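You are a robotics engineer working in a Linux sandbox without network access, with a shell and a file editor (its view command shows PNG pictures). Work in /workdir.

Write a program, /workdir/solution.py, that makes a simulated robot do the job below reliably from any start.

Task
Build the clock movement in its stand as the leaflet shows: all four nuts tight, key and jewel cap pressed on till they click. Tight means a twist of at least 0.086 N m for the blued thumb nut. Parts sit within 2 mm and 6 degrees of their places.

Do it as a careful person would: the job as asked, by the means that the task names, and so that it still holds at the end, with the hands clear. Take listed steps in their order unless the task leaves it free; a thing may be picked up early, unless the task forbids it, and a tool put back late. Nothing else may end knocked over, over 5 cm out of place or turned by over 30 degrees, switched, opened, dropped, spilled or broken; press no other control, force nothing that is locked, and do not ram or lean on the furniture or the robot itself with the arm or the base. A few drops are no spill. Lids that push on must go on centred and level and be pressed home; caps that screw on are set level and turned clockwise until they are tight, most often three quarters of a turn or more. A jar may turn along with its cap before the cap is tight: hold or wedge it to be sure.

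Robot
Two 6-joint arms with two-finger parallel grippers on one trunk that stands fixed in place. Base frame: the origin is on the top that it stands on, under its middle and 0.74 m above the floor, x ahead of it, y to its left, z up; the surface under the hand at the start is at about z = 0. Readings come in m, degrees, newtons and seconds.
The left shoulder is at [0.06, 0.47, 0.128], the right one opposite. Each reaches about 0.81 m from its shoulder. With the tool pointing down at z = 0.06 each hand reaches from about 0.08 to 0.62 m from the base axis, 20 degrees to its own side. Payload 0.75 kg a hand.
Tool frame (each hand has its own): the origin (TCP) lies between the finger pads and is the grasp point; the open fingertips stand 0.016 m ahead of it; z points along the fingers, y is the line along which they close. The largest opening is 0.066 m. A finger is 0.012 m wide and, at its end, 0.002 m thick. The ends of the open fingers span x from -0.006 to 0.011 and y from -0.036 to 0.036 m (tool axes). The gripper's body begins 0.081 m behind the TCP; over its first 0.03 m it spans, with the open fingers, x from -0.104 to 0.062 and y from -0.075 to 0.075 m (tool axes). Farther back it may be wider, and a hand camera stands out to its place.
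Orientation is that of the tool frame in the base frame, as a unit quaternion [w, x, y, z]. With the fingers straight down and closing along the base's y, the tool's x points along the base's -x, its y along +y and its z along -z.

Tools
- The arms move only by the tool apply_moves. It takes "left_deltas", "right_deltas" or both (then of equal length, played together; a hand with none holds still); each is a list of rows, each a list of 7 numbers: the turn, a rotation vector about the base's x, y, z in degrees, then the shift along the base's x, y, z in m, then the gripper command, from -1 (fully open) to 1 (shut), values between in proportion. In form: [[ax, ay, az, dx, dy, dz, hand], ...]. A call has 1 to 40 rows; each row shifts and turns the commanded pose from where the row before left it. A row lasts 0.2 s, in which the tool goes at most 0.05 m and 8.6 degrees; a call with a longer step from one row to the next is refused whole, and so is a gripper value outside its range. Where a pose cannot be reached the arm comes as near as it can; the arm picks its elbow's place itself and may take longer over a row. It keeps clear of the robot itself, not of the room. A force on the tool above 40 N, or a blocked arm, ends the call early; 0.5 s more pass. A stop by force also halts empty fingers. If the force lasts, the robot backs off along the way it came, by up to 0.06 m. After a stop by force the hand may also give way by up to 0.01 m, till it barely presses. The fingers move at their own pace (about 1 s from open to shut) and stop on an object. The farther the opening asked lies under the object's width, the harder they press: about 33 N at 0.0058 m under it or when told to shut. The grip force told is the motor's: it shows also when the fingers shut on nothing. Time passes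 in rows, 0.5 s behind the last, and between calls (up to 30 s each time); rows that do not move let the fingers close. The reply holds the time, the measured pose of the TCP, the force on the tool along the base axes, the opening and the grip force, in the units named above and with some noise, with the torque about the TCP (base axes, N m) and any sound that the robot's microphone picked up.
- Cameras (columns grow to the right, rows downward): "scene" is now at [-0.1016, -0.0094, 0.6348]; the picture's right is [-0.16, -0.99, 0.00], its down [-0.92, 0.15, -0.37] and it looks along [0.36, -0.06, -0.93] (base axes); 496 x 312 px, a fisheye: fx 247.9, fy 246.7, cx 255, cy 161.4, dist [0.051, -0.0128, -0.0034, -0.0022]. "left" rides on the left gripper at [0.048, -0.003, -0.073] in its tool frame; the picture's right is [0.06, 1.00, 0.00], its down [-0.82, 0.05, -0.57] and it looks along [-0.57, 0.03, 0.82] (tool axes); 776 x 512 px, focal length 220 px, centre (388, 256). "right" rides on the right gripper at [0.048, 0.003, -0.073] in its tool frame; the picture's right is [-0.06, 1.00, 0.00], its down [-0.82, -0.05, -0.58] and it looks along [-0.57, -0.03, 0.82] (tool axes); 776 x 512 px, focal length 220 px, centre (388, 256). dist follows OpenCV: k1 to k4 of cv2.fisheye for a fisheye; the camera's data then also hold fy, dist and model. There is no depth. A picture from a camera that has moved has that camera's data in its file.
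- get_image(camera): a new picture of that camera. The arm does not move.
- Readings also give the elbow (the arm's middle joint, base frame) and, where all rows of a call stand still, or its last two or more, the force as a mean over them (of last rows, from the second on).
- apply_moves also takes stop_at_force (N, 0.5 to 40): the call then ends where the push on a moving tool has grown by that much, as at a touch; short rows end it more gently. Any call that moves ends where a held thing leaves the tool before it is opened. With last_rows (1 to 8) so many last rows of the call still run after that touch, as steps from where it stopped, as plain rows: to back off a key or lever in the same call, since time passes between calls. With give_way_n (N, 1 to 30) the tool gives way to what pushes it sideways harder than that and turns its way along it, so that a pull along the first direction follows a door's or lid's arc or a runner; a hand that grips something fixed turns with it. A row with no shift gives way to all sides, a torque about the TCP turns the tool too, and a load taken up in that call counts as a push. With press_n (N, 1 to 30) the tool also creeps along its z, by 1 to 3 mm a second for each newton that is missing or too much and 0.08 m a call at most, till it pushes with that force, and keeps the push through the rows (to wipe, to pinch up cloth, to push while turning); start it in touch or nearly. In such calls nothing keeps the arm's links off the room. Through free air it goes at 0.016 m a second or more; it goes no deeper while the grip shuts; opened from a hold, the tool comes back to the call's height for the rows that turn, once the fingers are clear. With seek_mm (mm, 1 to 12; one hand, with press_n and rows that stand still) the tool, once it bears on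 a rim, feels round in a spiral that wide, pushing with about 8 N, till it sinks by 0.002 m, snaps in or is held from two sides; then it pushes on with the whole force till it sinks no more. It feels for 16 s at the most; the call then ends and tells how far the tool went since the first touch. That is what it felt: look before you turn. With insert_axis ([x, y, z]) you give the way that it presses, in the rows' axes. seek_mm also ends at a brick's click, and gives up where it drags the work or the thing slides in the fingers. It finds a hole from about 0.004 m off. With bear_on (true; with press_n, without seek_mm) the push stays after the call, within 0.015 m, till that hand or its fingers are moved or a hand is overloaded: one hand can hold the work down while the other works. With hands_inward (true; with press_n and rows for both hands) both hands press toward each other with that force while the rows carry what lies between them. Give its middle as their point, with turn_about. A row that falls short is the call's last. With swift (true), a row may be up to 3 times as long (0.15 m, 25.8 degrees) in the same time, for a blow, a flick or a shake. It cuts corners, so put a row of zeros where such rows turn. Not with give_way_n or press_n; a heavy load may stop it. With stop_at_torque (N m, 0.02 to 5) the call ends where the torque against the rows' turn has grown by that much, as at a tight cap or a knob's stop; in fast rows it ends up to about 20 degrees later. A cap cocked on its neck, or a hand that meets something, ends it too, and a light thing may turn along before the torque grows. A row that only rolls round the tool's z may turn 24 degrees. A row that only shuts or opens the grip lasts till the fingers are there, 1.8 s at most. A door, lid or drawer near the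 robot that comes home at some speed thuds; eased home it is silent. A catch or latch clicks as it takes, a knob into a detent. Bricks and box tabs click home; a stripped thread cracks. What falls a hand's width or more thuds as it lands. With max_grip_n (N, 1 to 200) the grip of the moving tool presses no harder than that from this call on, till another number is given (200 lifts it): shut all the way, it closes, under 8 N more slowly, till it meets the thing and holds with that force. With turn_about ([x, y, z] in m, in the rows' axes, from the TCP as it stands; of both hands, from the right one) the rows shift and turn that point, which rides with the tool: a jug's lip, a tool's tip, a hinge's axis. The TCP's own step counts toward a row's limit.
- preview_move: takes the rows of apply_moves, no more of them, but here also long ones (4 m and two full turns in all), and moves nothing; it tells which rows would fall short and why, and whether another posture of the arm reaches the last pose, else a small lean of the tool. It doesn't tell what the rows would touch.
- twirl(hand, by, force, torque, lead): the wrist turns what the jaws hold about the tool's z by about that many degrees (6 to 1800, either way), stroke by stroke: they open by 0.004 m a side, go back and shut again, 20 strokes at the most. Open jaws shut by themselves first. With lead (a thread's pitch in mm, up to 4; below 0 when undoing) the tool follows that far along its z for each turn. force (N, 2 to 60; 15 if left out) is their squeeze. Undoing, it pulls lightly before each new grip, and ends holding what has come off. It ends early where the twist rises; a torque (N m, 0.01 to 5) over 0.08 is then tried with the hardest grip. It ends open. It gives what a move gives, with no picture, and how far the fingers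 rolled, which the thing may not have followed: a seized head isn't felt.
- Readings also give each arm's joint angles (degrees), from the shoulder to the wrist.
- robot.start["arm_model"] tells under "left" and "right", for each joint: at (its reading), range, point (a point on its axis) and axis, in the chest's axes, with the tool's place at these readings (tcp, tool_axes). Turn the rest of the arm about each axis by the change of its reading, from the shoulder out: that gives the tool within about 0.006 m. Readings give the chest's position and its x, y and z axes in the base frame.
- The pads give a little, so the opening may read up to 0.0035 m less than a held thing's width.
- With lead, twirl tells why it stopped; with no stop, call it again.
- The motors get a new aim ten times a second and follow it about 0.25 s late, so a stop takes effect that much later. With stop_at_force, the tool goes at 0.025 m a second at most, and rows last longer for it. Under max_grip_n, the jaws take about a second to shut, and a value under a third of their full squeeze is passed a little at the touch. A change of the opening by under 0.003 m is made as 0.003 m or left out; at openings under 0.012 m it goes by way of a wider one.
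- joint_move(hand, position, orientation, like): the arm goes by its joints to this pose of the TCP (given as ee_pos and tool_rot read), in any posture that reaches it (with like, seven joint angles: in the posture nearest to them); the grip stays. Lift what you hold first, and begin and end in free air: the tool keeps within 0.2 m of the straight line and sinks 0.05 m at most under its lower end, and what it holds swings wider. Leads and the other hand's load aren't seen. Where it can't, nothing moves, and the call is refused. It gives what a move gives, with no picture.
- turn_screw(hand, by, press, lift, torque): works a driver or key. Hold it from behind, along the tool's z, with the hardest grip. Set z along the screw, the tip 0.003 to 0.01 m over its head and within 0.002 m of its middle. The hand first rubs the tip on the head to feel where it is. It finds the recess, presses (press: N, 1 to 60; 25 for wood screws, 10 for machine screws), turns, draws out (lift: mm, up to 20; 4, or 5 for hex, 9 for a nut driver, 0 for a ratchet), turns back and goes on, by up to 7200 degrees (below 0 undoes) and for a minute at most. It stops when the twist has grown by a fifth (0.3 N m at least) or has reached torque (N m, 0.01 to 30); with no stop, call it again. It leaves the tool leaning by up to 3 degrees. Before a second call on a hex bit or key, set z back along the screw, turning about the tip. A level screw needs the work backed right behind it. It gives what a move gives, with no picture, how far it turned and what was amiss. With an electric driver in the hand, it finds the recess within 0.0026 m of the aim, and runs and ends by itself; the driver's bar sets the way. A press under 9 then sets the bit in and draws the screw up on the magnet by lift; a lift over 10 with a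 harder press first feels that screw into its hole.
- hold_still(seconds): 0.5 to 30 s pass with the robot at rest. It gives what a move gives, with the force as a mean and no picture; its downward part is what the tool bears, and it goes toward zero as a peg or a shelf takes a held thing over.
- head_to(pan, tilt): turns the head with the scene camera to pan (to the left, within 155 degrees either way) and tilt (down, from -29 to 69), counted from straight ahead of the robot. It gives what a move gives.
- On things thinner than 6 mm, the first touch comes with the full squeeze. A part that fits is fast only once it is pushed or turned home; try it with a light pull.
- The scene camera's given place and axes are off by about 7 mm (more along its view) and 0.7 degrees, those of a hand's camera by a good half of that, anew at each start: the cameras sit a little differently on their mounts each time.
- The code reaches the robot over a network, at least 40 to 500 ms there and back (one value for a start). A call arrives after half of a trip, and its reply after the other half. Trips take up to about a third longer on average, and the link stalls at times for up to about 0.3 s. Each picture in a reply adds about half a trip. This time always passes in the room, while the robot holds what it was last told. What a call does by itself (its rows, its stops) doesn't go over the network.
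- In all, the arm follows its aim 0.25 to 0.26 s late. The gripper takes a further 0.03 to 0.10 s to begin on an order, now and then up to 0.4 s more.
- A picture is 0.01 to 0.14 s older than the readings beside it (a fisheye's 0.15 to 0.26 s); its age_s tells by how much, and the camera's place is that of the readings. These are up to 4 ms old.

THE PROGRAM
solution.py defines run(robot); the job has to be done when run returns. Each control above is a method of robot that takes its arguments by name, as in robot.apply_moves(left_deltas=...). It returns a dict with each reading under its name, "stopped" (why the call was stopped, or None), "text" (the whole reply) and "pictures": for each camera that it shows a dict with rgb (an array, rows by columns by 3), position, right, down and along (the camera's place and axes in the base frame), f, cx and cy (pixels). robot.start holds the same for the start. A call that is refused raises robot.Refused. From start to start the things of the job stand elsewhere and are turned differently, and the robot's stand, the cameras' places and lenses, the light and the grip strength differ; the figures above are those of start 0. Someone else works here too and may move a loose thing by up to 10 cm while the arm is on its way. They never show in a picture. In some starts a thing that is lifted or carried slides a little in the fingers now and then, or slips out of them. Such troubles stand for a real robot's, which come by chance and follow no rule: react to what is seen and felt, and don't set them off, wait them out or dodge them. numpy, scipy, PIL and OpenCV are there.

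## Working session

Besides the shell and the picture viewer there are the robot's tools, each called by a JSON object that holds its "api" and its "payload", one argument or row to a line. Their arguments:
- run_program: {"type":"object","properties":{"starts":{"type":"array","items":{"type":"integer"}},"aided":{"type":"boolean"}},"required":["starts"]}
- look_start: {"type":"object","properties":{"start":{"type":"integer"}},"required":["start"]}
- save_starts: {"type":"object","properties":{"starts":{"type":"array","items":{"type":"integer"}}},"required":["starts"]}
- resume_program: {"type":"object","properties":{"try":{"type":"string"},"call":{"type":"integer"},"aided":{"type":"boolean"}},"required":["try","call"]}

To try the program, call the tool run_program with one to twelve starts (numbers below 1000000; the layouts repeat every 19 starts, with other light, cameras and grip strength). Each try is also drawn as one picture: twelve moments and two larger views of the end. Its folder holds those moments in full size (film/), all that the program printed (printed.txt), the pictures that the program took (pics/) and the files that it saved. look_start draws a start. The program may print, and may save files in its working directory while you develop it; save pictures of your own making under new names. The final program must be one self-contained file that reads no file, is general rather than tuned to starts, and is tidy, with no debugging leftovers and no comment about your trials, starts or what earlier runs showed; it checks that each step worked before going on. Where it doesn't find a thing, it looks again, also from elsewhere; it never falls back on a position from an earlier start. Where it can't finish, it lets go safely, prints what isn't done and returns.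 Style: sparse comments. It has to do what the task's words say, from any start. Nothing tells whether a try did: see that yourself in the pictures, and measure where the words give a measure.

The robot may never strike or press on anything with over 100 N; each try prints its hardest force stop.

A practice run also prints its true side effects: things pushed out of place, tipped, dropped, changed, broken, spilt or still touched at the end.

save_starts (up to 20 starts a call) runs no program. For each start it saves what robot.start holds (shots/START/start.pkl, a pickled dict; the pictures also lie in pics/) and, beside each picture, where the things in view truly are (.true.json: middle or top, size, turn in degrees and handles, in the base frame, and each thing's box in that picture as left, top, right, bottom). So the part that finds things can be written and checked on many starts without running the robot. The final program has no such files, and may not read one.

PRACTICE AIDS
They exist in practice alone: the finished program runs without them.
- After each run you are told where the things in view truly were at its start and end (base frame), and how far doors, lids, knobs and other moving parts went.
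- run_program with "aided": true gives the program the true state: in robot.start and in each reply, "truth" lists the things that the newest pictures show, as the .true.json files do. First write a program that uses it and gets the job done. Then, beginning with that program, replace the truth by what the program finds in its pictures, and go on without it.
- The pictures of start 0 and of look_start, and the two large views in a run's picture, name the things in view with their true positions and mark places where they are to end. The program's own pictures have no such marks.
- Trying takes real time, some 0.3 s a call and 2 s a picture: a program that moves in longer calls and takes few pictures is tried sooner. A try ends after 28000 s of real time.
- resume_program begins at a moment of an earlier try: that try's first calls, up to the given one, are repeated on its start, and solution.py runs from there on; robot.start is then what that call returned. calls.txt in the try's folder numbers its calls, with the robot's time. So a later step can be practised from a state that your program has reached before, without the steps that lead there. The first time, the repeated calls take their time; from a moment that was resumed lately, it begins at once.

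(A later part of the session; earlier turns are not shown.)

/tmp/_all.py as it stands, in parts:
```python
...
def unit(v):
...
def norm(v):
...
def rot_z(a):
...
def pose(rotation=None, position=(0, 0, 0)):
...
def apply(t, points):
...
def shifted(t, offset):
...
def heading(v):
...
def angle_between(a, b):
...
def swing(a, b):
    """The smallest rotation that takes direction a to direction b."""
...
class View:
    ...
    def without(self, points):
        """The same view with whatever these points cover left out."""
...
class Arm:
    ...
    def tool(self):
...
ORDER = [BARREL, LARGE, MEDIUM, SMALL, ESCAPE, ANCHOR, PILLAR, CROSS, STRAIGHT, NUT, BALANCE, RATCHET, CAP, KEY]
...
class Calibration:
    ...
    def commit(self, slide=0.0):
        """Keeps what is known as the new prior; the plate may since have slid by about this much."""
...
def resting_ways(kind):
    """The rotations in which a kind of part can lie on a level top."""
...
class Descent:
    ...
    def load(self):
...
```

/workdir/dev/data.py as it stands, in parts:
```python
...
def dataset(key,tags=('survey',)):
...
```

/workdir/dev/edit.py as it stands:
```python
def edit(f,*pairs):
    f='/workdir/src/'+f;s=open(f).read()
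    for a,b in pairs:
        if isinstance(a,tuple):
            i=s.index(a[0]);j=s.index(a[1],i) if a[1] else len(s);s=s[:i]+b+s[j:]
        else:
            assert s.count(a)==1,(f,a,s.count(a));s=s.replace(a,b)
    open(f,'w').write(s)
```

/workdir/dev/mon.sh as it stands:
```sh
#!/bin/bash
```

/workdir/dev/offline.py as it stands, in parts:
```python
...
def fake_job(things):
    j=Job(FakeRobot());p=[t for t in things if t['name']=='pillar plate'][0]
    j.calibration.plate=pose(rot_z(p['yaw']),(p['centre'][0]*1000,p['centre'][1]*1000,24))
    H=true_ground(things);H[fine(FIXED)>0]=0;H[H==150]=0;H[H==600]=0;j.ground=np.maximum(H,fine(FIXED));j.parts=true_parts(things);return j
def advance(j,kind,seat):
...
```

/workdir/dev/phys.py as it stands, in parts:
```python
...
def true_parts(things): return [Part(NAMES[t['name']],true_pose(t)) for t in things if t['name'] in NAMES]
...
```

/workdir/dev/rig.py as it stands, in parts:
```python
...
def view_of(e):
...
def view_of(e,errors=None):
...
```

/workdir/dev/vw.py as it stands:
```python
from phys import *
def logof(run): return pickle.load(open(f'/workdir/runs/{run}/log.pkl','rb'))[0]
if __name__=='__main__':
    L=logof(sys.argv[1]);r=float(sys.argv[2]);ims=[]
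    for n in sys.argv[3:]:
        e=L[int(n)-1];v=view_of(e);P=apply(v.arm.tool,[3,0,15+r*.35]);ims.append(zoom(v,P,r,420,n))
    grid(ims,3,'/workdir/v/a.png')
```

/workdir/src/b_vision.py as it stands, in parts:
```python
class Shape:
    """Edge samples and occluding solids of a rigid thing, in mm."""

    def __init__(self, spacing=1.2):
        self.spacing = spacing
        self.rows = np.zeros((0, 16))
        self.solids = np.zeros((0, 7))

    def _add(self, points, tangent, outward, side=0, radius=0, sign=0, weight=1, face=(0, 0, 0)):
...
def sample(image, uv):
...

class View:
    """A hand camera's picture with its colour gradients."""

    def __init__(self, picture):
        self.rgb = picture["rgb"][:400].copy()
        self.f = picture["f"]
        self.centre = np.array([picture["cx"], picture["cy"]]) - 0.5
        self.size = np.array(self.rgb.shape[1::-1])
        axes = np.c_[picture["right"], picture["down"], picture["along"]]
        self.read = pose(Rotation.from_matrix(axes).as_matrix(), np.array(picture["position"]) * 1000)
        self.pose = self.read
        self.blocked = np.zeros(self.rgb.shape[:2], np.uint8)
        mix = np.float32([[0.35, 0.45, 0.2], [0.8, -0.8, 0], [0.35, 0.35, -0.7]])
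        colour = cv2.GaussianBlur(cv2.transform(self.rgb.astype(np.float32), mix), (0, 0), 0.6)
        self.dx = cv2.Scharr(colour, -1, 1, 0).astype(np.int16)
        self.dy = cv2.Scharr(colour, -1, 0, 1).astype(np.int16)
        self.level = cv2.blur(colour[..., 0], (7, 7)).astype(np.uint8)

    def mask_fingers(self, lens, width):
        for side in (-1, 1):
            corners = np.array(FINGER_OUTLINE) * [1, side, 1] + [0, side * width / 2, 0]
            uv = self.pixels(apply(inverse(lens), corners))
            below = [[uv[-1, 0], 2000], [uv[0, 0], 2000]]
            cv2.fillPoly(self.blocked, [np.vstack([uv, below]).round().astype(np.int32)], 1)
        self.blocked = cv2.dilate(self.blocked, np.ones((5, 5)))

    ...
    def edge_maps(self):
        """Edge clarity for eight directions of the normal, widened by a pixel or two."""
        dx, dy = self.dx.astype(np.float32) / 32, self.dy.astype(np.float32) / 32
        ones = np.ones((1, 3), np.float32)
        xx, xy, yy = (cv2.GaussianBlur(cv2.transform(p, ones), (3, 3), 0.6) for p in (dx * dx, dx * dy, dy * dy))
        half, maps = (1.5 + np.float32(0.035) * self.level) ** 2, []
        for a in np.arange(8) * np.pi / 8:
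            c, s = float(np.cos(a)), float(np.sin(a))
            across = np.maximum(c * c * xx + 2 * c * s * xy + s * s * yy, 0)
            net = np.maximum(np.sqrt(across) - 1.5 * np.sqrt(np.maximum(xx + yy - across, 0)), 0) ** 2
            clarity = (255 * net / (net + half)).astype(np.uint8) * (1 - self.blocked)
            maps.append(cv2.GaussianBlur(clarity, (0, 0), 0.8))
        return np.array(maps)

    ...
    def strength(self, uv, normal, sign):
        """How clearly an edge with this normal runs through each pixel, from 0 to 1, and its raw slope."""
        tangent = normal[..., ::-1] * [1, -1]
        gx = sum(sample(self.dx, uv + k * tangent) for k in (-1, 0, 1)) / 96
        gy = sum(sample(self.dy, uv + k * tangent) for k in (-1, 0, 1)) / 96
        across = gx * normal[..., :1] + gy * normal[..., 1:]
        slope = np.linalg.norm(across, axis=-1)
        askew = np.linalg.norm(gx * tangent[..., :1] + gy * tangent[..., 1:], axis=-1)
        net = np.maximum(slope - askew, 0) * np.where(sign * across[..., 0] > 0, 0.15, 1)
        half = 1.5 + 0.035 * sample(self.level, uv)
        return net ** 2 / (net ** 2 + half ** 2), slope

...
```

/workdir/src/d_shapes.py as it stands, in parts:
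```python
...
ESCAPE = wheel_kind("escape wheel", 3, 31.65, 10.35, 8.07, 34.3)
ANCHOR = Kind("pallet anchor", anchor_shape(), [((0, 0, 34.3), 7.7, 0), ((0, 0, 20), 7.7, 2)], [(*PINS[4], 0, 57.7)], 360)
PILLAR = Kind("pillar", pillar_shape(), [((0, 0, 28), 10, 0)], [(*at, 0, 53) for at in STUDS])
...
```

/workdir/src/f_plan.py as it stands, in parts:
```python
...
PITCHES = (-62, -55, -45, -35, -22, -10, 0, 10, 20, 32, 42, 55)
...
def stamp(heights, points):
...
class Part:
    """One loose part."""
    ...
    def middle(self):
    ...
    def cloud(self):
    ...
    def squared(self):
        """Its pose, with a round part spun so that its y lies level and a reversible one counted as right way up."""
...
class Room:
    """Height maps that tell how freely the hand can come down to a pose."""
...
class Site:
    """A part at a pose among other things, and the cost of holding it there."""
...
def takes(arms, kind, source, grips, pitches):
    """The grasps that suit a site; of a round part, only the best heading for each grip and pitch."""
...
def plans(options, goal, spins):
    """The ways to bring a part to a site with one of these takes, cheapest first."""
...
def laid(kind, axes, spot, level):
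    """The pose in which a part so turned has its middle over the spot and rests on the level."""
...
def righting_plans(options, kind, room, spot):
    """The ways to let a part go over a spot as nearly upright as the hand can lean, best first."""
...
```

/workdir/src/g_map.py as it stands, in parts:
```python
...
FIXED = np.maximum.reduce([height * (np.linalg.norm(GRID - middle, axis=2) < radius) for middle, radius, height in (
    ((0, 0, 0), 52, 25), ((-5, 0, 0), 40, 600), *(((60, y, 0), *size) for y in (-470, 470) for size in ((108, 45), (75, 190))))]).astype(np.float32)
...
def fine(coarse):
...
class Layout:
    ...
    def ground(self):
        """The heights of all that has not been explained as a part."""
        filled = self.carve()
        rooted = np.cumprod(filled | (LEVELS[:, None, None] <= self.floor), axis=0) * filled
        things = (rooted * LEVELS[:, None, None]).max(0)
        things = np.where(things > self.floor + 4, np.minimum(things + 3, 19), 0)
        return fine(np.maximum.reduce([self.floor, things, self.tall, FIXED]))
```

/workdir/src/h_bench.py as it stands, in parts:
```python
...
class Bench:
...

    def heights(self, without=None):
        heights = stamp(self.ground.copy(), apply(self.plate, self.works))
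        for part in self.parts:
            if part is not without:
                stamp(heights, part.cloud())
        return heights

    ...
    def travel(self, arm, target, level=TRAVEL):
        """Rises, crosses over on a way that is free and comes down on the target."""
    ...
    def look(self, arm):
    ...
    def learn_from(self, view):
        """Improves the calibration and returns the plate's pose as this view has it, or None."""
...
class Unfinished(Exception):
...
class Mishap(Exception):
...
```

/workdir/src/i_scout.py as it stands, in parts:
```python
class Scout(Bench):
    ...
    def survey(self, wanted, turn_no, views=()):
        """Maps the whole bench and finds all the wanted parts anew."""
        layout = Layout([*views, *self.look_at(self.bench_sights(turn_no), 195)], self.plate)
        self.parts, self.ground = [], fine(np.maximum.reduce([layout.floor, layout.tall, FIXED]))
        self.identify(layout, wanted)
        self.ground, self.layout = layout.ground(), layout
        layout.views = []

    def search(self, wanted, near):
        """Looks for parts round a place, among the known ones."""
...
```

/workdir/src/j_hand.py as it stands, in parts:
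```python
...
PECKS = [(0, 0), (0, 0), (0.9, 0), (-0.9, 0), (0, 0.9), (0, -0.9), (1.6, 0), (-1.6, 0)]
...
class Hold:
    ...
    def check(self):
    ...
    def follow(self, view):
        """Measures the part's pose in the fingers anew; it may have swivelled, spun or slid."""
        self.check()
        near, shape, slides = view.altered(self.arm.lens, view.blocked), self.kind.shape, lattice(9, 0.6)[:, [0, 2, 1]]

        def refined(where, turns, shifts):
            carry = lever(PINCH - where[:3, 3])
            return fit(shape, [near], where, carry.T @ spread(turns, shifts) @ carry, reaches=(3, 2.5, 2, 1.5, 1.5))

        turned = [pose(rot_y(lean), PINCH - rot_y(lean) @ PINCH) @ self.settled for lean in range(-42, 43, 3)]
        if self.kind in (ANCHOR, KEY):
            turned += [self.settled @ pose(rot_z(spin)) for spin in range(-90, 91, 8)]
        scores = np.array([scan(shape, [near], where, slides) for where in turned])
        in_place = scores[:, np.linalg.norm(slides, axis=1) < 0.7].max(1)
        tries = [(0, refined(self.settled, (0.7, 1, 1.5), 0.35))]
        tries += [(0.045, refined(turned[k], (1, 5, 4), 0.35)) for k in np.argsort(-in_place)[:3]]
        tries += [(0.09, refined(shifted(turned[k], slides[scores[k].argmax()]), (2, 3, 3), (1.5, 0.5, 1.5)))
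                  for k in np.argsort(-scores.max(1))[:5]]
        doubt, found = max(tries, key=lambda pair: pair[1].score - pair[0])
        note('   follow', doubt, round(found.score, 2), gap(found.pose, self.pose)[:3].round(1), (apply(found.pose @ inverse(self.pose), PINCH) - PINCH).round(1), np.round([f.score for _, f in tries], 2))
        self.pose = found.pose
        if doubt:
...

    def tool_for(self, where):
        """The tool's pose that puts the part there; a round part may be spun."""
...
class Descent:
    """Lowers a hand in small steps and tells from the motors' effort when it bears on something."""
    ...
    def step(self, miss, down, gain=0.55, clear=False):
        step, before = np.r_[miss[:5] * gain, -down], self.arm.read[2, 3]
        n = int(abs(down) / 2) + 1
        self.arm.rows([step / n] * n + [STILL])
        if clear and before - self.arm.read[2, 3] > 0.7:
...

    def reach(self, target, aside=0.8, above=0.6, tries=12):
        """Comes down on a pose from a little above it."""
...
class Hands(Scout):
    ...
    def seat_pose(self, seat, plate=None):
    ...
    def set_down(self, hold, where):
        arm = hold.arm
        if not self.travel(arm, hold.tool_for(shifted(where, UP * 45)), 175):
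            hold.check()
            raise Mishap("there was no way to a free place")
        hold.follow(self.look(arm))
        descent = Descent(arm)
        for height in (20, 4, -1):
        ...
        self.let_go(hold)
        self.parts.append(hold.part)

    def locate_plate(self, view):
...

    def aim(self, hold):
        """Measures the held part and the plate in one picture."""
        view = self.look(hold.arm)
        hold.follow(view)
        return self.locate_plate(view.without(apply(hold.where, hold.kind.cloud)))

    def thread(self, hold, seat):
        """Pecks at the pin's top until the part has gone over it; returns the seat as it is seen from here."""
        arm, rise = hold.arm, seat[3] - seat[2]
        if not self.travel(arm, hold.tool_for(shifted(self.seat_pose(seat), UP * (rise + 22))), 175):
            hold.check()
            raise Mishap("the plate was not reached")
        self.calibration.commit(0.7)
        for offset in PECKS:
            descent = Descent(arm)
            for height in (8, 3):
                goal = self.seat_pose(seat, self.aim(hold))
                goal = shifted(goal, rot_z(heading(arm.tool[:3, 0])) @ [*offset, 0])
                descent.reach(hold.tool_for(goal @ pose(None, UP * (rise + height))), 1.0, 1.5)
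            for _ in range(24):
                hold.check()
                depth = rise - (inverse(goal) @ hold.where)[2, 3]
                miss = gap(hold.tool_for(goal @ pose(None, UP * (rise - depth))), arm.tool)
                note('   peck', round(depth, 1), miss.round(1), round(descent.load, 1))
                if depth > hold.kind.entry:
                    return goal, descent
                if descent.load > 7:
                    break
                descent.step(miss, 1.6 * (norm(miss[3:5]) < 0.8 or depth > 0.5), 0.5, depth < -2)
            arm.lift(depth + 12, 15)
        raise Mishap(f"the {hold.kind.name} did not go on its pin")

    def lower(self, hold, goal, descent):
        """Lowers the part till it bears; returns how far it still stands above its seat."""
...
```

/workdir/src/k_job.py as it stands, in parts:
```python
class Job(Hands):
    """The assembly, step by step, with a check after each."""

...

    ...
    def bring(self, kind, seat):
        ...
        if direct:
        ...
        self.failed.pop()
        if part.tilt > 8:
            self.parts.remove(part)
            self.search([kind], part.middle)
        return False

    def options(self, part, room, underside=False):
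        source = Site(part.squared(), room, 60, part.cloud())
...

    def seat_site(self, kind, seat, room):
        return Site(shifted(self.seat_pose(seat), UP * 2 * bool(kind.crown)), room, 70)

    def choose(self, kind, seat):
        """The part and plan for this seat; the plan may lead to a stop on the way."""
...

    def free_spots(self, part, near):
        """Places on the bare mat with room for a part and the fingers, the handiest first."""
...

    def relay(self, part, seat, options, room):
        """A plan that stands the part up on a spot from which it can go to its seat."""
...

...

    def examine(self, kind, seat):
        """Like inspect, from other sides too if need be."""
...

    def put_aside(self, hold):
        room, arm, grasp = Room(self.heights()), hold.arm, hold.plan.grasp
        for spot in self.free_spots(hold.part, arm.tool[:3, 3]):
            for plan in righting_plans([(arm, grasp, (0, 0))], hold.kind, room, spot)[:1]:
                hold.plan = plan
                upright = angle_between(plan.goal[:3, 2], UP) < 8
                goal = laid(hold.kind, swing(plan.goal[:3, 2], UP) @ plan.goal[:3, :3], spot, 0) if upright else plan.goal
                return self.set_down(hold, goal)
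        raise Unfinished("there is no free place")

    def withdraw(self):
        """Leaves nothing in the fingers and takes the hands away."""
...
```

View /workdir/v/a.png

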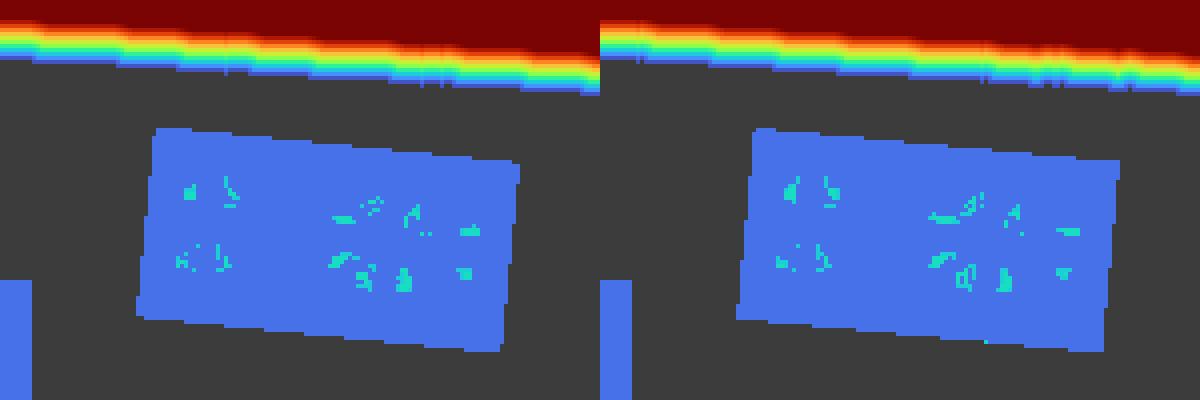

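```bash
cd /workdir/dev; python - <<'E'
from edit import edit
edit('j_hand.py',
("        n = int(abs(down) / 2) + 1\n","        n = int(max(abs(down) / 2, norm(step[3:]) / 8, norm(step[:3]) / 4)) + 1\n"),
("""        doubt, found = max(tries, key=lambda pair: pair[1].score - pair[0])
""","""        usual = tries[0][1].seen + 1e-3
        doubt, found = max(tries, key=lambda pair: (pair[1].score - 0.3) * min(pair[1].seen / usual, 1.1) - pair[0])
"""),
(("    def aim(self, hold):","            for _ in range(24):"),'''    def aim(self, hold):
        """Measures the held part and, if it shows, the plate in one picture."""
        view = self.look(hold.arm)
        hold.follow(view)
        return self.learn_from(view.without(apply(hold.where, hold.kind.cloud)))

    def hover(self, hold, tool):
        if not self.travel(hold.arm, tool, 175):
            hold.check()
            raise Mishap("the way was not free")

    def thread(self, hold, seat):
        """Pecks at the pin's top until the part has gone over it; returns the seat as it is seen from here."""
        arm, rise, plate = hold.arm, seat[3] - seat[2], None
        over = hold.tool_for(shifted(self.seat_pose(seat), UP * (rise + 22)))
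        self.calibration.commit(0.7)
        hidden = hold.plan.grasp.pitch < -30
        if hidden:
            self.hover(hold, shifted(over, UP * 15 - 85 * unit(over[:3, 2] * [1, 1, 0])))
            plate = self.aim(hold)
            arm.go(shifted(over, UP * 15), over, speed=12)
        else:
            self.hover(hold, over)
        for offset in PECKS:
            descent = Descent(arm)
            for height in (8, 3):
                seen = self.aim(hold)
                plate = plate if seen is None or hidden else seen
                if plate is None:
                    raise Mishap("the plate was not seen")
                goal = shifted(self.seat_pose(seat, plate), rot_z(heading(arm.tool[:3, 0])) @ [*offset, 0])
                descent.reach(hold.tool_for(goal @ pose(None, UP * (rise + height))), 1.0, 1.5)
'''),
(("        if not self.travel(arm, hold.tool_for(shifted(where, UP * 45)), 175):","        hold.follow(self.look(arm))\n        descent"),"        self.hover(hold, hold.tool_for(shifted(where, UP * 45)))\n"),
("""        self.parts.append(hold.part)
""","""        if hold.part.tilt < 8:
            self.parts.append(hold.part)
        else:
            self.search([hold.kind], hold.part.middle)
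"""),
)
edit('g_map.py',("np.minimum(things + 3, 19)","np.minimum(things + 3, 15)"),
("""        return fine(np.maximum.reduce([self.floor, things, self.tall, FIXED]))
""","""        return np.maximum(self.bare(), fine(things))

    def bare(self):
        return fine(np.maximum.reduce([self.floor, self.tall, FIXED]))
"""))
edit('i_scout.py',("fine(np.maximum.reduce([layout.floor, layout.tall, FIXED]))","layout.bare()"))
edit('k_job.py',
("""        if part.tilt > 8:
            self.parts.remove(part)
            self.search([kind], part.middle)
""",""),
(("    def options(self","    def seat_site"),'''    def options(self, part, room, pitches=PITCHES):
        source = Site(part.squared(), room, 60, part.cloud())
        grips = part.kind.grips + UNDERSIDE_GRIPS.get(part.kind, []) * (pitches is UNDERHAND)
        return [(arm, grasp, (take[0] + 3 * self.failed.count((arm, grasp.pitch)), *take[1:]))
                for arm, grasp, take in takes(self.arms, part.kind, source, grips, pitches)]

'''),
(("    def choose(self","    def free_spots"),'''    def direct(self, part, seat, room):
        """The best plan straight to the seat; a squat part is only brought there with the hand near upright."""
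        pitches = [pitch for pitch in PITCHES if -40 < pitch < 50 or part.kind.height > 21]
        return plans(self.options(part, room, pitches), self.seat_site(part.kind, seat, room), part.kind.spins)[:1]

    def choose(self, kind, seat):
        """The part and plan for this seat; the plan may lead to a stop on the way."""
        parts = sorted((part for part in self.parts if part.kind is kind), key=lambda part: part.tilt)
        for ground in (self.ground, self.layout.bare()):
            rooms = {part: Room(self.heights(part, ground)) for part in parts}
            direct = [(part, plan) for part in parts for plan in self.direct(part, seat, rooms[part])]
            if direct:
                return *min(direct, key=lambda pair: pair[1].cost), True
            for part, room in rooms.items():
                options = self.options(part, room) + self.options(part, room, UNDERHAND)
                plan = self.relay(part, seat, options, room) or self.righting(part, options, room)
                if plan:
                    return part, plan, False
        raise Unfinished(f"the {kind.name} cannot be got at")

'''),
(("    def relay(self","    def examine"),'''    def stops(self, kind, options, spot, room):
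        """The best plan for each attitude in which a part can be left lying on a spot."""
        for way in resting_ways(kind):
            tilt = angle_between(way[:, 2], UP)
            for yaw in range(0, 360, 30) if kind.period or 5 < tilt < 175 else [0]:
                where = laid(kind, rot_z(yaw) @ way, spot, 0)
                for plan in plans(options, Site(where, room, 60), kind.spins if kind.period or tilt < 5 else (0, 180))[:1]:
                    plan.cost += tilt / 20
                    yield plan

    def relay(self, part, seat, options, room):
        """A plan that leaves the part on a spot from which it can go to its seat."""
        found = []
        for spot in self.free_spots(part, np.array([self.plate[0, 3] - 60, 0, 0])) if options else []:
            for first in sorted(self.stops(part.kind, options, spot, room), key=lambda plan: plan.cost)[:12]:
                for second in self.direct(Part(part.kind, first.goal), seat, room):
                    found.append((first.cost + second.cost, len(found), first))
            if len(found) > 5:
                break
        return min(found)[2] if found else None

    def righting(self, part, options, room):
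        for spot in self.free_spots(part, np.array([self.plate[0, 3] - 60, part.middle[1] / 2, 0]))[:4]:
            for plan in righting_plans(options, part.kind, room, spot)[:1]:
                return plan
        return None

'''),
(("    def put_aside","    def withdraw"),'''    def put_aside(self, hold):
        room, options = Room(self.heights()), [(hold.arm, hold.plan.grasp, (0, 0))]
        for spot in self.free_spots(hold.part, hold.arm.tool[:3, 3]):
            found = list(self.stops(hold.kind, options, spot, room)) or righting_plans(options, hold.kind, room, spot)
            if found:
                hold.plan = min(found, key=lambda plan: plan.cost)
                return self.set_down(hold, hold.plan.goal)
        raise Unfinished("there is no free place")

'''))
edit('f_plan.py',("PLAYS =","UNDERHAND = [sign * pitch for pitch in range(70, 181, 10) for sign in (1, -1)]\nPLAYS ="))
edit('h_bench.py',("""    def heights(self, without=None):
        heights = stamp(self.ground.copy(), apply""","""    def heights(self, without=None, ground=None):
        heights = stamp((self.ground if ground is None else ground).copy(), apply"""))
edit('../dev/offline.py',("j.parts=true_parts(things);return j","j.parts=true_parts(things);j.layout=type('L',(),dict(bare=lambda s:j.ground))();return j"))
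E
cat > /tmp/p2.py <<'E'
import sys;sys.path.insert(0,'/workdir/dev')
from offline import *
for k in ORDER: print(k.name,[round(angle_between(w[:,2],UP)) for w in resting_ways(k)],end='; ')
print()
n=int(sys.argv[1]);K={k.name.split()[0]:k for k in ORDER}[sys.argv[2]];j=fake_job(dataset(n)[1]);rng=np.random.default_rng(1)
for kind,seat in j.todo:
    if kind is K: break
    advance(j,kind,seat);j.parts=[p for p in j.parts if p.kind is not kind]
others=[p for p in j.parts if p.kind is not K]
for way in resting_ways(K)[:4]:
  for spot in ((470,125,0),(150,-120,0),(200,300,0)):
    for yaw in rng.uniform(0,360,2):
        part=Part(K,laid(K,rot_z(yaw)@way,spot,0));j.parts=others+[part];out=[];t=time.time()
        for _ in range(4):
            try: _,plan,direct=j.choose(K,seat)
            except Unfinished: out.append('FAIL');break
            out.append(f'{plan.arm.name[0]} p{plan.grasp.pitch} c{plan.cost:.0f} '+('direct' if direct else f'-> t{angle_between(plan.goal[:3,2],UP):.0f} {plan.goal[:2,3].round()}'))
            if direct: break
            w=min(resting_ways(K),key=lambda w:angle_between(w[2],plan.goal[2,:3]) if K.period else abs(angle_between(w[:,2],UP)-angle_between(plan.goal[:3,2],UP)))
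            down=plan.goal[:3,:3]@w[2] if K.period else None
            R=swing(down,UP)@plan.goal[:3,:3] if K.period else rot_z(heading(plan.goal[:3,2]))@w
            part.pose=laid(K,R,apply(plan.goal,K.middle),0)
        print(round(angle_between(way[:,2],UP)),spot[:2],round(yaw),f'{time.time()-t:.0f}s',' | '.join(out),flush=True)
E
(timeout 550 python -u /tmp/p2.py 21 winding > /tmp/o1.txt 2>&1 &); timeout 550 python -u /tmp/p2.py 23 thumb 2>&1 | tail -n +2; sleep 20; cat /tmp/o1.txt
```

```text
180 (470, 125) 184 2s l p140 c31 -> t70 [145.  74.] | l p32 c1 direct
180 (470, 125) 342 2s l p140 c31 -> t70 [145.  74.] | l p32 c1 direct
180 (150, -120) 52 2s r p140 c30 -> t70 [ 165. -113.] | r p-35 c3 direct
180 (150, -120) 342 1s r p-130 c14 -> t90 [ 104. -114.] | r p-35 c5 direct
180 (200, 300) 112 2s l p140 c30 -> t70 [153. 155.] | l p32 c1 direct
180 (200, 300) 152 1s l p140 c15 -> t90 [156. 130.] | l p-35 c4 direct
0 (470, 125) 298 0s l p20 c1 direct
0 (470, 125) 147 0s l p20 c1 direct
0 (150, -120) 198 0s r p10 c0 direct
0 (150, -120) 10 0s r p10 c0 direct
0 (200, 300) 271 0s l p10 c1 direct
0 (200, 300) 194 0s l p10 c1 direct
52 (470, 125) 119 0s l p32 c2 direct
52 (470, 125) 284 0s l p-35 c5 direct
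52 (150, -120) 109 0s r p20 c1 direct
52 (150, -120) 163 0s r p32 c1 direct
52 (200, 300) 48 0s l p20 c1 direct
52 (200, 300) 145 0s l p-35 c3 direct
90 (470, 125) 73 0s l p-35 c5 direct
90 (470, 125) 94 0s l p-35 c5 direct
90 (150, -120) 270 0s r p-35 c8 direct
90 (150, -120) 101 2s r p-45 c6 -> t52 [150.  75.] | l p20 c1 direct
90 (200, 300) 175 0s l p-35 c9 direct
90 (200, 300) 353 0s l p-35 c4 direct
spring barrel [0, 180, 102]; large wheel [48, 133, 0, 180]; medium wheel [60, 135, 0, 180]; small wheel [69, 139, 180, 0]; escape wheel [79, 180, 0]; pallet anchor [90, 90, 90, 90, 70, 69, 69, 63, 63, 61, 61, 155, 180, 162, 162, 158, 158, 0]; pillar [90, 0, 180]; cross bridge [0, 180, 90, 90, 90, 90]; straight bridge [0, 180, 90]; thumb nut [180, 0, 52, 90]; balance wheel [180, 0, 90]; ratchet wheel [0, 180, 90]; jewel cap [180, 0, 90]; winding key [90, 47, 0, 180]; 
90 (470, 125) 184 1s l p-90 c11 -> t90 [139. -16.] | l p-62 c7 direct
90 (470, 125) 342 1s l p-90 c11 -> t90 [139. -16.] | l p-62 c7 direct
90 (150, -120) 52 0s r p-62 c7 direct
90 (150, -120) 342 0s l p-62 c7 direct
90 (200, 300) 112 1s FAIL
90 (200, 300) 152 0s FAIL
47 (470, 125) 298 0s l p20 c1 direct
47 (470, 125) 147 0s l p55 c6 direct
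47 (150, -120) 198 0s r p32 c1 direct
47 (150, -120) 10 0s r p20 c1 direct
47 (200, 300) 271 0s l p32 c2 direct
47 (200, 300) 194 0s l p10 c0 direct
0 (470, 125) 119 0s l p10 c0 direct
0 (470, 125) 284 0s l p10 c0 direct
0 (150, -120) 109 0s l p20 c1 direct
0 (150, -120) 163 0s r p20 c1 direct
0 (200, 300) 48 0s l p10 c0 direct
0 (200, 300) 145 0s l p10 c0 direct
180 (470, 125) 73 2s l p-120 c16 -> t90 [161.  76.] | r p-62 c7 direct
180 (470, 125) 94 2s l p-120 c14 -> t90 [161.  76.] | r p-62 c7 direct
180 (150, -120) 270 4s r p-120 c13 -> t90 [161. -76.] | l p-62 c7 direct
180 (150, -120) 101 3s r p-120 c13 -> t90 [161. -76.] | l p-62 c7 direct
180 (200, 300) 175 2s l p-120 c13 -> t90 [161.  76.] | r p-62 c7 direct
180 (200, 300) 353 2s l p-120 c13 -> t90 [161.  76.] | r p-62 c7 direct
```

```bash
cd /workdir/dev; python - <<'E'
from edit import edit
edit('k_job.py',("        for way in resting_ways(kind):\n","        for way in [np.eye(3)] + resting_ways(kind)[:int(kind.height > SQUAT)]:\n"),
("part.kind.height > 21]","part.kind.height > SQUAT]"),
("class Job(Hands):","SQUAT = 21\n\n\nclass Job(Hands):"),
("if kind.period or 5 < tilt < 175 else [0]","if kind.period or tilt > 5 else [0]"))
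edit('b_vision.py',
(("        mix = np.float32([[0.35","    def mask_fingers"),'''        self.level = cv2.blur(cv2.transform(self.rgb, COLOUR_MIX[:1]), (7, 7))

'''),
('class View:\n    """A hand camera\'s picture with its colour gradients."""','''@functools.lru_cache(14)
def gradients(view):
    colour = cv2.GaussianBlur(cv2.transform(view.rgb.astype(np.float32), COLOUR_MIX), (0, 0), 0.6)
    return [cv2.Scharr(colour, -1, k, 1 - k).astype(np.int16) for k in (1, 0)]


class View:
    """A hand camera's picture."""'''),
("dx, dy = self.dx.astype(np.float32) / 32, self.dy.astype(np.float32) / 32","dx, dy = (slope.astype(np.float32) / 32 for slope in gradients(self))"),
("""        gx = sum(sample(self.dx, uv + k * tangent) for k in (-1, 0, 1)) / 96
        gy = sum(sample(self.dy, uv + k * tangent) for k in (-1, 0, 1)) / 96
""","""        gx, gy = (sum(sample(slope, uv + k * tangent) for k in (-1, 0, 1)) / 96 for slope in gradients(self))
"""),
("class Shape:","COLOUR_MIX = np.float32([[0.35, 0.45, 0.2], [0.8, -0.8, 0], [0.35, 0.35, -0.7]])\n\n\nclass Shape:"))
E
grep -n '\.dx\|\.dy' ../src/*.py; cat > /tmp/f2.py <<'E'
import sys;sys.path.insert(0,'/workdir/dev')
from vw import *
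import load
KINDS={k.name:k for k in ORDER}
class H(Hold):
    def __init__(s,e,v): s.arm=v.arm;s.kind=KINDS[e['kind']];s.pose=s.settled=e['before']
    def check(s): pass
for r in sys.argv[1:]:
    L=logof(r);n=0
    for i,e in enumerate(L):
        if 'before' in e:
            v=view_of(e);h=H(e,v);out=[];load.note=lambda *w:out.append(w);h.follow(v);n+=1
            if out[0][1]: print(r,i+1,e['kind'],*out[0][1:])
    print(r,n)
E
python /tmp/f2.py 027_start2 027_start6 027_start7 027_start11
```

```text
027_start2 132 straight bridge 0.045 0.58 [-0.1  3.1  0.2] [-0.1 -0.4  0.1] [0.42 0.58 0.42 0.58 0.59 0.56 0.37 0.36 0.35]
027_start2 188 jewel cap 0.045 0.71 [-0.4  3.   0.1] [ 0.1 -0.8  0. ] [0.67 0.71 0.71 0.71 0.57 0.57 0.6  0.46 0.57]
027_start2 193 winding key 0.045 0.78 [ 9.  -2.4  3.5] [0.1 0.3 0.1] [0.67 0.78 0.71 0.7  0.67 0.54 0.61 0.67 0.6 ]
027_start2 202 winding key 0.045 0.66 [-0.1 -3.5 -1.9] [-0.   0.2  0. ] [0.61 0.62 0.52 0.66 0.48 0.46 0.55 0.57 0.4 ]
027_start2 212 winding key 0.045 0.51 [ 0.4 -3.4 -0.5] [ 1.  -0.3  0.2] [0.18 0.51 0.51 0.34 0.45 0.55 0.46 0.54 0.54]
027_start2 64
027_start6 63 spring barrel 0.045 0.67 [ 0.2  2.2 -1.3] [-0.   0.3  0.1] [0.53 0.67 0.54 0.67 0.6  0.6  0.53 0.6  0.54]
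027_start6 93 pallet anchor 0.045 0.72 [ 3.4  1.  19.4] [-1.1 -0.  -0.5] [0.3  0.72 0.39 0.33 0.4  0.7  0.67 0.69 0.73]
027_start6 36
027_start7 89 escape wheel 0.045 0.66 [-1.2 32.6  0.8] [0.3 0.1 0.1] [0.6  0.65 0.64 0.66 0.6  0.63 0.55 0.38 0.57]
027_start7 15
027_start11 20
```

```bash
cd /workdir; grep -A30 'pallet anchor at' runs/027_start2/notes.txt | grep -v -e peck | cut -c1-130 | head -24; sed -i 's/((0, 0, 34.3), 7.7, 0)/((0, 0, 34.6), 7.7, 0)/' src/d_shapes.py; (timeout 3000 dev/mon.sh > /tmp/mon.txt 2>&1 &)
```

```text
[355s 93p] pallet anchor at [221. 265.  28.] tilt 1 left 45 10 cost 2.8 direct
[358s 94p]    sight 0.84 [-0.1 -0.1 -0.5 -0.5  1.4  0.4]
[359s 95p]    sight 0.82 [-0.2 -0.1 -0.3 -0.3 -0.5  1.1]
[365s 95p]    reach [ 0.2  0.2 -0.1  0.   0.   0.8] -2.2
[367s 96p]    follow 0 0.87 [-0.4  0.2 -0.2] [0.1 0.1 0. ] [0.87 0.87 0.87 0.87 0.86 0.8  0.85 0.8  0.78]
[370s 97p]    follow 0 0.81 [0.1 0.1 0.2] [-0. -0. -0.] [0.81 0.81 0.81 0.81 0.73 0.45 0.71 0.8  0.74]
[373s 98p]    follow 0 0.83 [-0.   0.3 -0.3] [ 0.  0. -0.] [0.83 0.83 0.83 0.83 0.45 0.83 0.72 0.75 0.77]
[375s 98p]    lower [ 0.1 -0.  54.4] -1.2 [  9.2 -21.4   3.4]
[375s 98p]    lower [-0.1 -0.3 45.4] -3.1 [  9.4 -21.5   1.5]
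[376s 98p]    lower [-0.2 -0.3 40.6] -3.1 [  6.7 -18.4   1.5]
[377s 98p]    lower [-0.3  0.  32.7] -3.2 [  8.8 -20.7   1.4]
[378s 98p]    lower [-0.3  0.1 27.9] -5.9 [ 3.4 -7.3 -1.3]
[379s 98p]    lower [-0.2 -0.1 23.5] -2.4 [  6.2 -15.3   2.2]
[380s 98p]    lower [-0.1 -0.  16.6] -2.3 [  6.4 -13.1   2.3]
[381s 98p]    lower [-0.   0.  11.4] -2.4 [  5.6 -11.3   2.2]
[382s 98p]    lower [-0.1  0.   6.2] -1.9 [ 4.1 -9.   2.7]
[383s 98p]    lower [0.1 0.3 1.8] -0.7 [ 3.3 -6.8  3.9]
[384s 98p]    lower [0.5 0.5 1.1] 3.0 [  5.4 -11.2   7.6]
[384s 98p]    lower [0.5 0.5 1.1] 3.2 [ 3.5 -7.2  7.8]
[385s 98p]    lower [1.1 0.8 1.1] 5.1 [ 4.  -8.4  9.7]
[386s 98p]    lower [1.3 0.9 1.1] 6.0 [ 4.1 -8.3 10.6]
[386s 98p]    lower [1.4 0.9 1.1] 5.9 [ 0.2  1.3 10.5]
[387s 98p]    lower [1.5 0.9 1. ] 9.3 [ 2.  -5.5 13.9]
[393s 99p]    inspect 0.76 0.67 [ 0.4  0.1 -0.5  0.1 -0.1  0.2] [0.76 0.75 0.75 0.42 0.4  0.3 ]
```

{"api": "run_program", "payload": {
  "starts": [6,7,11,3,4,14],
  "aided": true
}}

```text
start 6: the program ran to its end; ended at 2675 s after 1936 calls; force stops 0; side effects: none; picture: runs/028_start6/film.png
truly, at the start (base frame, m): spring barrel middle [0.13, 0.078, 0.01], turned 97.0 degrees; large clock wheel middle [0.189, 0.347, 0.019], turned -147.0 degrees; medium clock wheel middle [0.385, 0.195, 0.027], turned 103.0 degrees; small clock wheel middle [0.192, 0.188, 0.019], turned -75.0 degrees; escape wheel middle [0.437, 0.308, 0.019], turned -173.0 degrees; pallet anchor middle [0.451, 0.102, 0.019], turned 8.0 degrees; brass pillar middle [0.191, -0.201, 0.027], turned 103.0 degrees; brass pillar middle [0.516, -0.23, 0.019], turned -1.0 degrees; brass pillar middle [0.317, -0.135, 0.019], turned -55.0 degrees; brass pillar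 middle [0.404, -0.3, 0.019], turned 13.0 degrees; straight bridge middle [0.447, 0.036, 0.02], turned -95.0 degrees; cross bridge middle [0.438, -0.061, 0.021], turned -95.0 degrees; ratchet wheel middle [0.358, 0.011, 0.004], turned -97.0 degrees; balance wheel middle [0.477, 0.18, 0.005], turned 83.0 degrees; blued thumb nut middle [0.477, -0.168, 0.006], turned -55.0 degrees; blued thumb nut middle [0.23, -0.293, 0.014], turned -10.0 degrees
truly, at the end (base frame, m): spring barrel middle [0.29, 0.05, 0.034], turned 141.0 degrees; large clock wheel middle [0.29, 0.022, 0.043], turned 132.0 degrees; medium clock wheel middle [0.29, -0.003, 0.043], turned 93.0 degrees; small clock wheel middle [0.29, -0.025, 0.043], turned -85.0 degrees; escape wheel middle [0.29, -0.044, 0.043], turned 174.0 degrees; pallet anchor middle [0.289, -0.058, 0.043], turned -90.0 degrees; brass pillar middle [0.323, -0.014, 0.043], turned 102.0 degrees; brass pillar middle [0.257, 0.05, 0.043], turned 38.0 degrees; brass pillar middle [0.323, 0.049, 0.043], turned -101.0 degrees; brass pillar middle [0.257, -0.014, 0.043], turned 37.0 degrees; straight bridge middle [0.29, 0.05, 0.064], turned -90.0 degrees; cross bridge middle [0.29, -0.021, 0.064], turned -90.0 degrees; ratchet wheel middle [0.29, 0.05, 0.071], turned 36.0 degrees; balance wheel middle [0.29, -0.062, 0.071], turned 52.0 degrees; blued thumb nut middle [0.257, 0.05, 0.072], turned -53.0 degrees; blued thumb nut middle [0.323, -0.014, 0.072], turned -21.0 degrees
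Trying again: the spring barrel is not where it was.
Trying again: the ratchet wheel is not where it was.
Trying again: the winding key is not on its pin.
Stopped: the plate was not found. Not done: winding key.
real 1589 s 221 pics

start 7: the program ran to its end; ended at 1326 s after 978 calls; force stops 0; side effects: none; picture: runs/028_start7/film.png
truly, at the start (base frame, m): spring barrel middle [0.256, 0.256, 0.01], turned 57.0 degrees; large clock wheel middle [0.401, 0.186, 0.027], turned -6.0 degrees; medium clock wheel middle [0.186, -0.161, 0.019], turned -106.0 degrees; small clock wheel middle [0.456, 0.025, 0.019], turned -145.0 degrees; escape wheel middle [0.175, -0.022, 0.019], turned -163.0 degrees; pallet anchor middle [0.383, 0.261, 0.019], turned -36.0 degrees; brass pillar middle [0.171, 0.028, 0.019], turned 29.0 degrees; brass pillar middle [0.374, -0.273, 0.019], turned 3.0 degrees; straight bridge middle [0.423, -0.074, 0.02], turned -98.0 degrees; cross bridge middle [0.41, -0.169, 0.021], turned -98.0 degrees; ratchet wheel middle [0.327, 0.034, 0.012], turned -10.0 degrees; balance wheel middle [0.131, 0.101, 0.005], turned 3.0 degrees; blued thumb nut middle [0.41, -0.355, 0.006], turned 129.0 degrees; blued thumb nut middle [0.408, -0.315, 0.006], turned -4.0 degrees; blued thumb nut middle [0.226, -0.452, 0.006], turned -19.0 degrees; winding key middle [0.241, 0.056, 0.013], turned -151.0 degrees
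truly, at the end (base frame, m): spring barrel middle [0.29, -0.05, 0.034], turned 100.0 degrees; large clock wheel middle [0.29, -0.078, 0.043], turned -54.0 degrees; medium clock wheel middle [0.29, -0.103, 0.043], turned -122.0 degrees; small clock wheel middle [0.29, -0.125, 0.043], turned -125.0 degrees; escape wheel middle [0.29, -0.144, 0.043], turned 133.0 degrees; pallet anchor middle [0.12, -0.093, 0.008], turned 167.0 degrees; brass pillar middle [0.156, -0.215, 0.019], turned -173.0 degrees; brass pillar middle [0.171, 0.028, 0.019], turned 29.0 degrees; brass pillar middle [0.066, -0.195, 0.019], turned -32.0 degrees; brass pillar middle [0.374, -0.273, 0.019], turned 3.0 degrees; straight bridge middle [0.423, -0.074, 0.02], turned -98.0 degrees; cross bridge middle [0.41, -0.169, 0.021], turned -98.0 degrees; ratchet wheel middle [0.327, 0.034, 0.012], turned -10.0 degrees; balance wheel middle [0.131, 0.101, 0.005], turned 3.0 degrees; blued thumb nut middle [0.41, -0.355, 0.006], turned 129.0 degrees; blued thumb nut middle [0.408, -0.315, 0.006], turned -4.0 degrees
Trying again: the pallet anchor did not go on its pin.
Trying again: the pallet anchor is not where it was.
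Stopped: the pallet anchor cannot be got at. Not done: pallet anchor, pillar, pillar, pillar, pillar, cross bridge, straight bridge, thumb nut, thumb nut, thumb nut, thumb nut, balance wheel, ratchet wheel, jewel cap, winding key.
real 798 s 121 pics

start 11: the program ran to its end; ended at 3815 s after 2328 calls; force stops 0; side effects: none; picture: runs/028_start11/film.png
truly, at the start (base frame, m): spring barrel middle [0.1, -0.129, 0.01], turned -41.0 degrees; large clock wheel middle [0.182, 0.001, 0.019], turned -118.0 degrees; medium clock wheel middle [0.382, 0.295, 0.027], turned 85.0 degrees; small clock wheel middle [0.374, 0.107, 0.019], turned 48.0 degrees; escape wheel middle [0.484, 0.117, 0.019], turned 174.0 degrees; pallet anchor middle [0.125, 0.255, 0.019], turned 89.0 degrees; brass pillar middle [0.421, -0.322, 0.019], turned -153.0 degrees; brass pillar middle [0.263, -0.376, 0.019], turned 61.0 degrees; brass pillar middle [0.417, -0.235, 0.019], turned 37.0 degrees; straight bridge middle [0.43, 0.04, 0.02], turned -90.0 degrees; cross bridge middle [0.43, -0.057, 0.021], turned -90.0 degrees; ratchet wheel middle [0.227, 0.151, 0.01], turned 103.0 degrees; balance wheel middle [0.171, 0.2, 0.005], turned -115.0 degrees; blued thumb nut middle [0.407, -0.173, 0.006], turned -113.0 degrees; blued thumb nut middle [0.496, -0.24, 0.006], turned -171.0 degrees; blued thumb nut middle [0.357, -0.116, 0.006], turned -82.0 degrees
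truly, at the end (base frame, m): spring barrel middle [0.29, 0.05, 0.034], turned 59.0 degrees; large clock wheel middle [0.29, 0.022, 0.043], turned -118.0 degrees; medium clock wheel middle [0.29, -0.003, 0.043], turned 53.0 degrees; small clock wheel middle [0.29, -0.024, 0.043], turned 33.0 degrees; escape wheel middle [0.29, -0.043, 0.043], turned 156.0 degrees; pallet anchor middle [0.29, -0.058, 0.043], turned -91.0 degrees; brass pillar middle [0.324, -0.013, 0.043], turned -101.0 degrees; brass pillar middle [0.257, -0.013, 0.043], turned 11.0 degrees; straight bridge middle [0.29, 0.05, 0.064], turned -90.0 degrees; cross bridge middle [0.29, -0.02, 0.064], turned -90.0 degrees; ratchet wheel middle [0.29, 0.05, 0.071], turned -91.0 degrees; balance wheel middle [0.29, -0.062, 0.071], turned -175.0 degrees; blued thumb nut middle [0.257, -0.013, 0.072], turned 163.0 degrees; blued thumb nut middle [0.257, 0.05, 0.072], turned -165.0 degrees; blued thumb nut middle [0.323, -0.013, 0.072], turned 135.0 degrees; blued thumb nut middle [0.323, 0.05, 0.072], turned -103.0 degrees
Trying again: the spring barrel is not in the fingers.
Trying again: the spring barrel is not where it was.
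The movement is built.
real 2134 s 237 pics

start 3: the program ran to its end; ended at 3803 s after 2733 calls; force stops 0; side effects: none; picture: runs/028_start3/film.png
truly, at the start (base frame, m): spring barrel middle [0.136, 0.191, 0.01], turned -84.0 degrees; large clock wheel middle [0.055, 0.248, 0.019], turned -84.0 degrees; medium clock wheel middle [0.174, 0.061, 0.019], turned 3.0 degrees; small clock wheel middle [0.275, 0.121, 0.019], turned 65.0 degrees; escape wheel middle [0.373, 0.366, 0.019], turned -39.0 degrees; pallet anchor middle [0.454, 0.327, 0.019], turned -43.0 degrees; brass pillar middle [0.447, -0.16, 0.019], turned -51.0 degrees; brass pillar middle [0.341, -0.328, 0.027], turned 50.0 degrees; brass pillar middle [0.359, -0.084, 0.019], turned 150.0 degrees; brass pillar middle [0.126, -0.107, 0.019], turned 34.0 degrees; straight bridge middle [0.43, 0.04, 0.02], turned -90.0 degrees; cross bridge middle [0.43, -0.057, 0.021], turned -90.0 degrees; ratchet wheel middle [0.395, 0.189, 0.012], turned 37.0 degrees; balance wheel middle [0.258, 0.278, 0.014], turned 120.0 degrees; blued thumb nut middle [0.202, -0.177, 0.006], turned 159.0 degrees; blued thumb nut middle [0.378, -0.164, 0.009], turned -76.0 degrees
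truly, at the end (base frame, m): spring barrel middle [0.29, 0.05, 0.034], turned -39.0 degrees; large clock wheel middle [0.29, 0.022, 0.043], turned -66.0 degrees; straight bridge middle [0.29, 0.05, 0.064], turned -91.0 degrees; cross bridge middle [0.29, -0.02, 0.064], turned -90.0 degrees; ratchet wheel middle [0.408, 0.212, 0.004], turned 64.0 degrees; balance wheel middle [0.284, -0.069, 0.07], turned 144.0 degrees; winding key middle [0.288, 0.194, 0.013], turned -81.0 degrees; jewel cap middle [0.448, -0.252, 0.004], turned 87.0 degrees; empty steel case middle [0.264, 0.438, 0.02], turned -60.0 degrees; gold bezel middle [0.32, 0.438, 0.018], turned -60.0 degrees; wheel board middle [0.285, 0.251, 0.009], turned -125.0 degrees; copper case cover middle [0.376, 0.438, 0.018], turned -60.0 degrees; pillar board middle [0.335, -0.25, 0.009], turned -76.0 degrees; empty steel case middle [0.264, 0.5, 0.02], turned -85.0 degrees; gold bezel middle [0.32, 0.5, 0.018], turned -85.0 degrees; case parts board middle [0.32, 0.5, 0.009], turned -90.0 degrees
Trying again: the balance wheel is not in the fingers.
Trying again: the balance wheel is not on its pin.
Stopped: the balance wheel was not found. Not done: balance wheel, ratchet wheel, jewel cap, winding key.
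real 2100 s 383 pics

start 4: the program ran to its end; ended at 1650 s after 987 calls; force stops 0; side effects: none; picture: runs/028_start4/film.png
truly, at the start (base frame, m): spring barrel middle [0.221, 0.199, 0.015], turned 135.0 degrees; large clock wheel middle [0.472, 0.069, 0.019], turned -140.0 degrees; medium clock wheel middle [0.481, 0.258, 0.019], turned -55.0 degrees; small clock wheel middle [0.156, 0.034, 0.019], turned -101.0 degrees; escape wheel middle [0.342, 0.149, 0.027], turned 26.0 degrees; brass pillar middle [0.43, -0.296, 0.019], turned 35.0 degrees; brass pillar middle [0.062, -0.337, 0.019], turned 10.0 degrees; brass pillar middle [0.472, -0.37, 0.019], turned 29.0 degrees; straight bridge middle [0.439, -0.084, 0.02], turned -82.0 degrees; cross bridge middle [0.453, -0.179, 0.021], turned -82.0 degrees; ratchet wheel middle [0.136, -0.027, 0.004], turned -8.0 degrees; balance wheel middle [0.391, 0.089, 0.013], turned 91.0 degrees; blued thumb nut middle [0.189, -0.079, 0.006], turned -2.0 degrees; blued thumb nut middle [0.074, -0.255, 0.006], turned -178.0 degrees; blued thumb nut middle [0.361, -0.186, 0.006], turned 173.0 degrees; winding key middle [0.469, 0.161, 0.005], turned -104.0 degrees
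truly, at the end (base frame, m): spring barrel middle [0.29, -0.05, 0.034], turned -123.0 degrees; large clock wheel middle [0.29, -0.078, 0.043], turned -36.0 degrees; medium clock wheel middle [0.29, -0.103, 0.043], turned -66.0 degrees; small clock wheel middle [0.29, -0.124, 0.043], turned -116.0 degrees; escape wheel middle [0.29, -0.144, 0.043], turned 38.0 degrees; brass pillar middle [0.43, -0.296, 0.019], turned 35.0 degrees; brass pillar middle [0.062, -0.337, 0.019], turned 10.0 degrees; brass pillar middle [0.13, -0.191, 0.019], turned 76.0 degrees; brass pillar middle [0.472, -0.37, 0.019], turned 29.0 degrees; straight bridge middle [0.439, -0.084, 0.02], turned -82.0 degrees; cross bridge middle [0.453, -0.179, 0.021], turned -82.0 degrees; ratchet wheel middle [0.136, -0.027, 0.004], turned -8.0 degrees; balance wheel middle [0.391, 0.089, 0.013], turned 91.0 degrees; blued thumb nut middle [0.189, -0.079, 0.006], turned -2.0 degrees; blued thumb nut middle [0.17, -0.128, 0.006], turned 134.0 degrees; blued thumb nut middle [0.074, -0.255, 0.006], turned -178.0 degrees
Trying again: the fingers did not get down beside the large wheel.
Trying again: the large wheel does not go down its pin.
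Trying again: the large wheel is not where it was.
Stopped: the pallet anchor does not go home. Not done: pallet anchor, pillar, pillar, pillar, pillar, cross bridge, straight bridge, thumb nut, thumb nut, thumb nut, thumb nut, balance wheel, ratchet wheel, jewel cap, winding key.
real 868 s 147 pics

start 14: the program ran to its end; ended at 3893 s after 2357 calls; force stops 0; side effects: none; picture: runs/028_start14/film.png
truly, at the start (base frame, m): spring barrel middle [0.17, 0.205, 0.01], turned 66.0 degrees; large clock wheel middle [0.519, 0.239, 0.019], turned -125.0 degrees; medium clock wheel middle [0.375, 0.364, 0.019], turned 73.0 degrees; small clock wheel middle [0.363, 0.143, 0.027], turned 47.0 degrees; escape wheel middle [0.395, 0.25, 0.027], turned 129.0 degrees; pallet anchor middle [0.261, 0.344, 0.005], turned -62.0 degrees; brass pillar middle [0.196, 0.126, 0.019], turned 86.0 degrees; brass pillar middle [0.231, -0.328, 0.019], turned -130.0 degrees; brass pillar middle [0.294, -0.408, 0.019], turned -85.0 degrees; brass pillar middle [0.445, -0.243, 0.019], turned -71.0 degrees; straight bridge middle [0.421, 0.006, 0.02], turned -86.0 degrees; cross bridge middle [0.427, -0.09, 0.021], turned -86.0 degrees; ratchet wheel middle [0.43, 0.076, 0.004], turned 109.0 degrees; balance wheel middle [0.475, 0.302, 0.005], turned 75.0 degrees; blued thumb nut middle [0.376, -0.254, 0.006], turned -82.0 degrees; blued thumb nut middle [0.194, -0.26, 0.006], turned -80.0 degrees
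truly, at the end (base frame, m): spring barrel middle [0.29, 0.05, 0.034], turned 97.0 degrees; large clock wheel middle [0.29, 0.022, 0.043], turned -172.0 degrees; medium clock wheel middle [0.29, -0.003, 0.043], turned 26.0 degrees; small clock wheel middle [0.29, -0.024, 0.043], turned 1.0 degrees; escape wheel middle [0.29, -0.044, 0.043], turned 57.0 degrees; pallet anchor middle [0.29, -0.058, 0.043], turned -91.0 degrees; brass pillar middle [0.257, 0.05, 0.043], turned 100.0 degrees; brass pillar middle [0.323, -0.014, 0.043], turned -105.0 degrees; brass pillar middle [0.257, -0.013, 0.043], turned -43.0 degrees; brass pillar middle [0.323, 0.049, 0.043], turned -50.0 degrees; straight bridge middle [0.29, 0.05, 0.064], turned -90.0 degrees; cross bridge middle [0.29, -0.021, 0.064], turned -90.0 degrees; ratchet wheel middle [0.29, 0.05, 0.071], turned 158.0 degrees; balance wheel middle [0.29, -0.063, 0.071], turned 60.0 degrees; blued thumb nut middle [0.257, -0.014, 0.072], turned -107.0 degrees; blued thumb nut middle [0.323, -0.014, 0.072], turned -151.0 degrees
Trying again: the fingers did not get down beside the pillar.
Trying again: the cross bridge is not in the fingers.
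Trying again: the cross bridge is not where it was.
Trying again: the winding key is not on its pin.
Stopped: the plate was not found. Not done: winding key.
real 2073 s 260 pics
```

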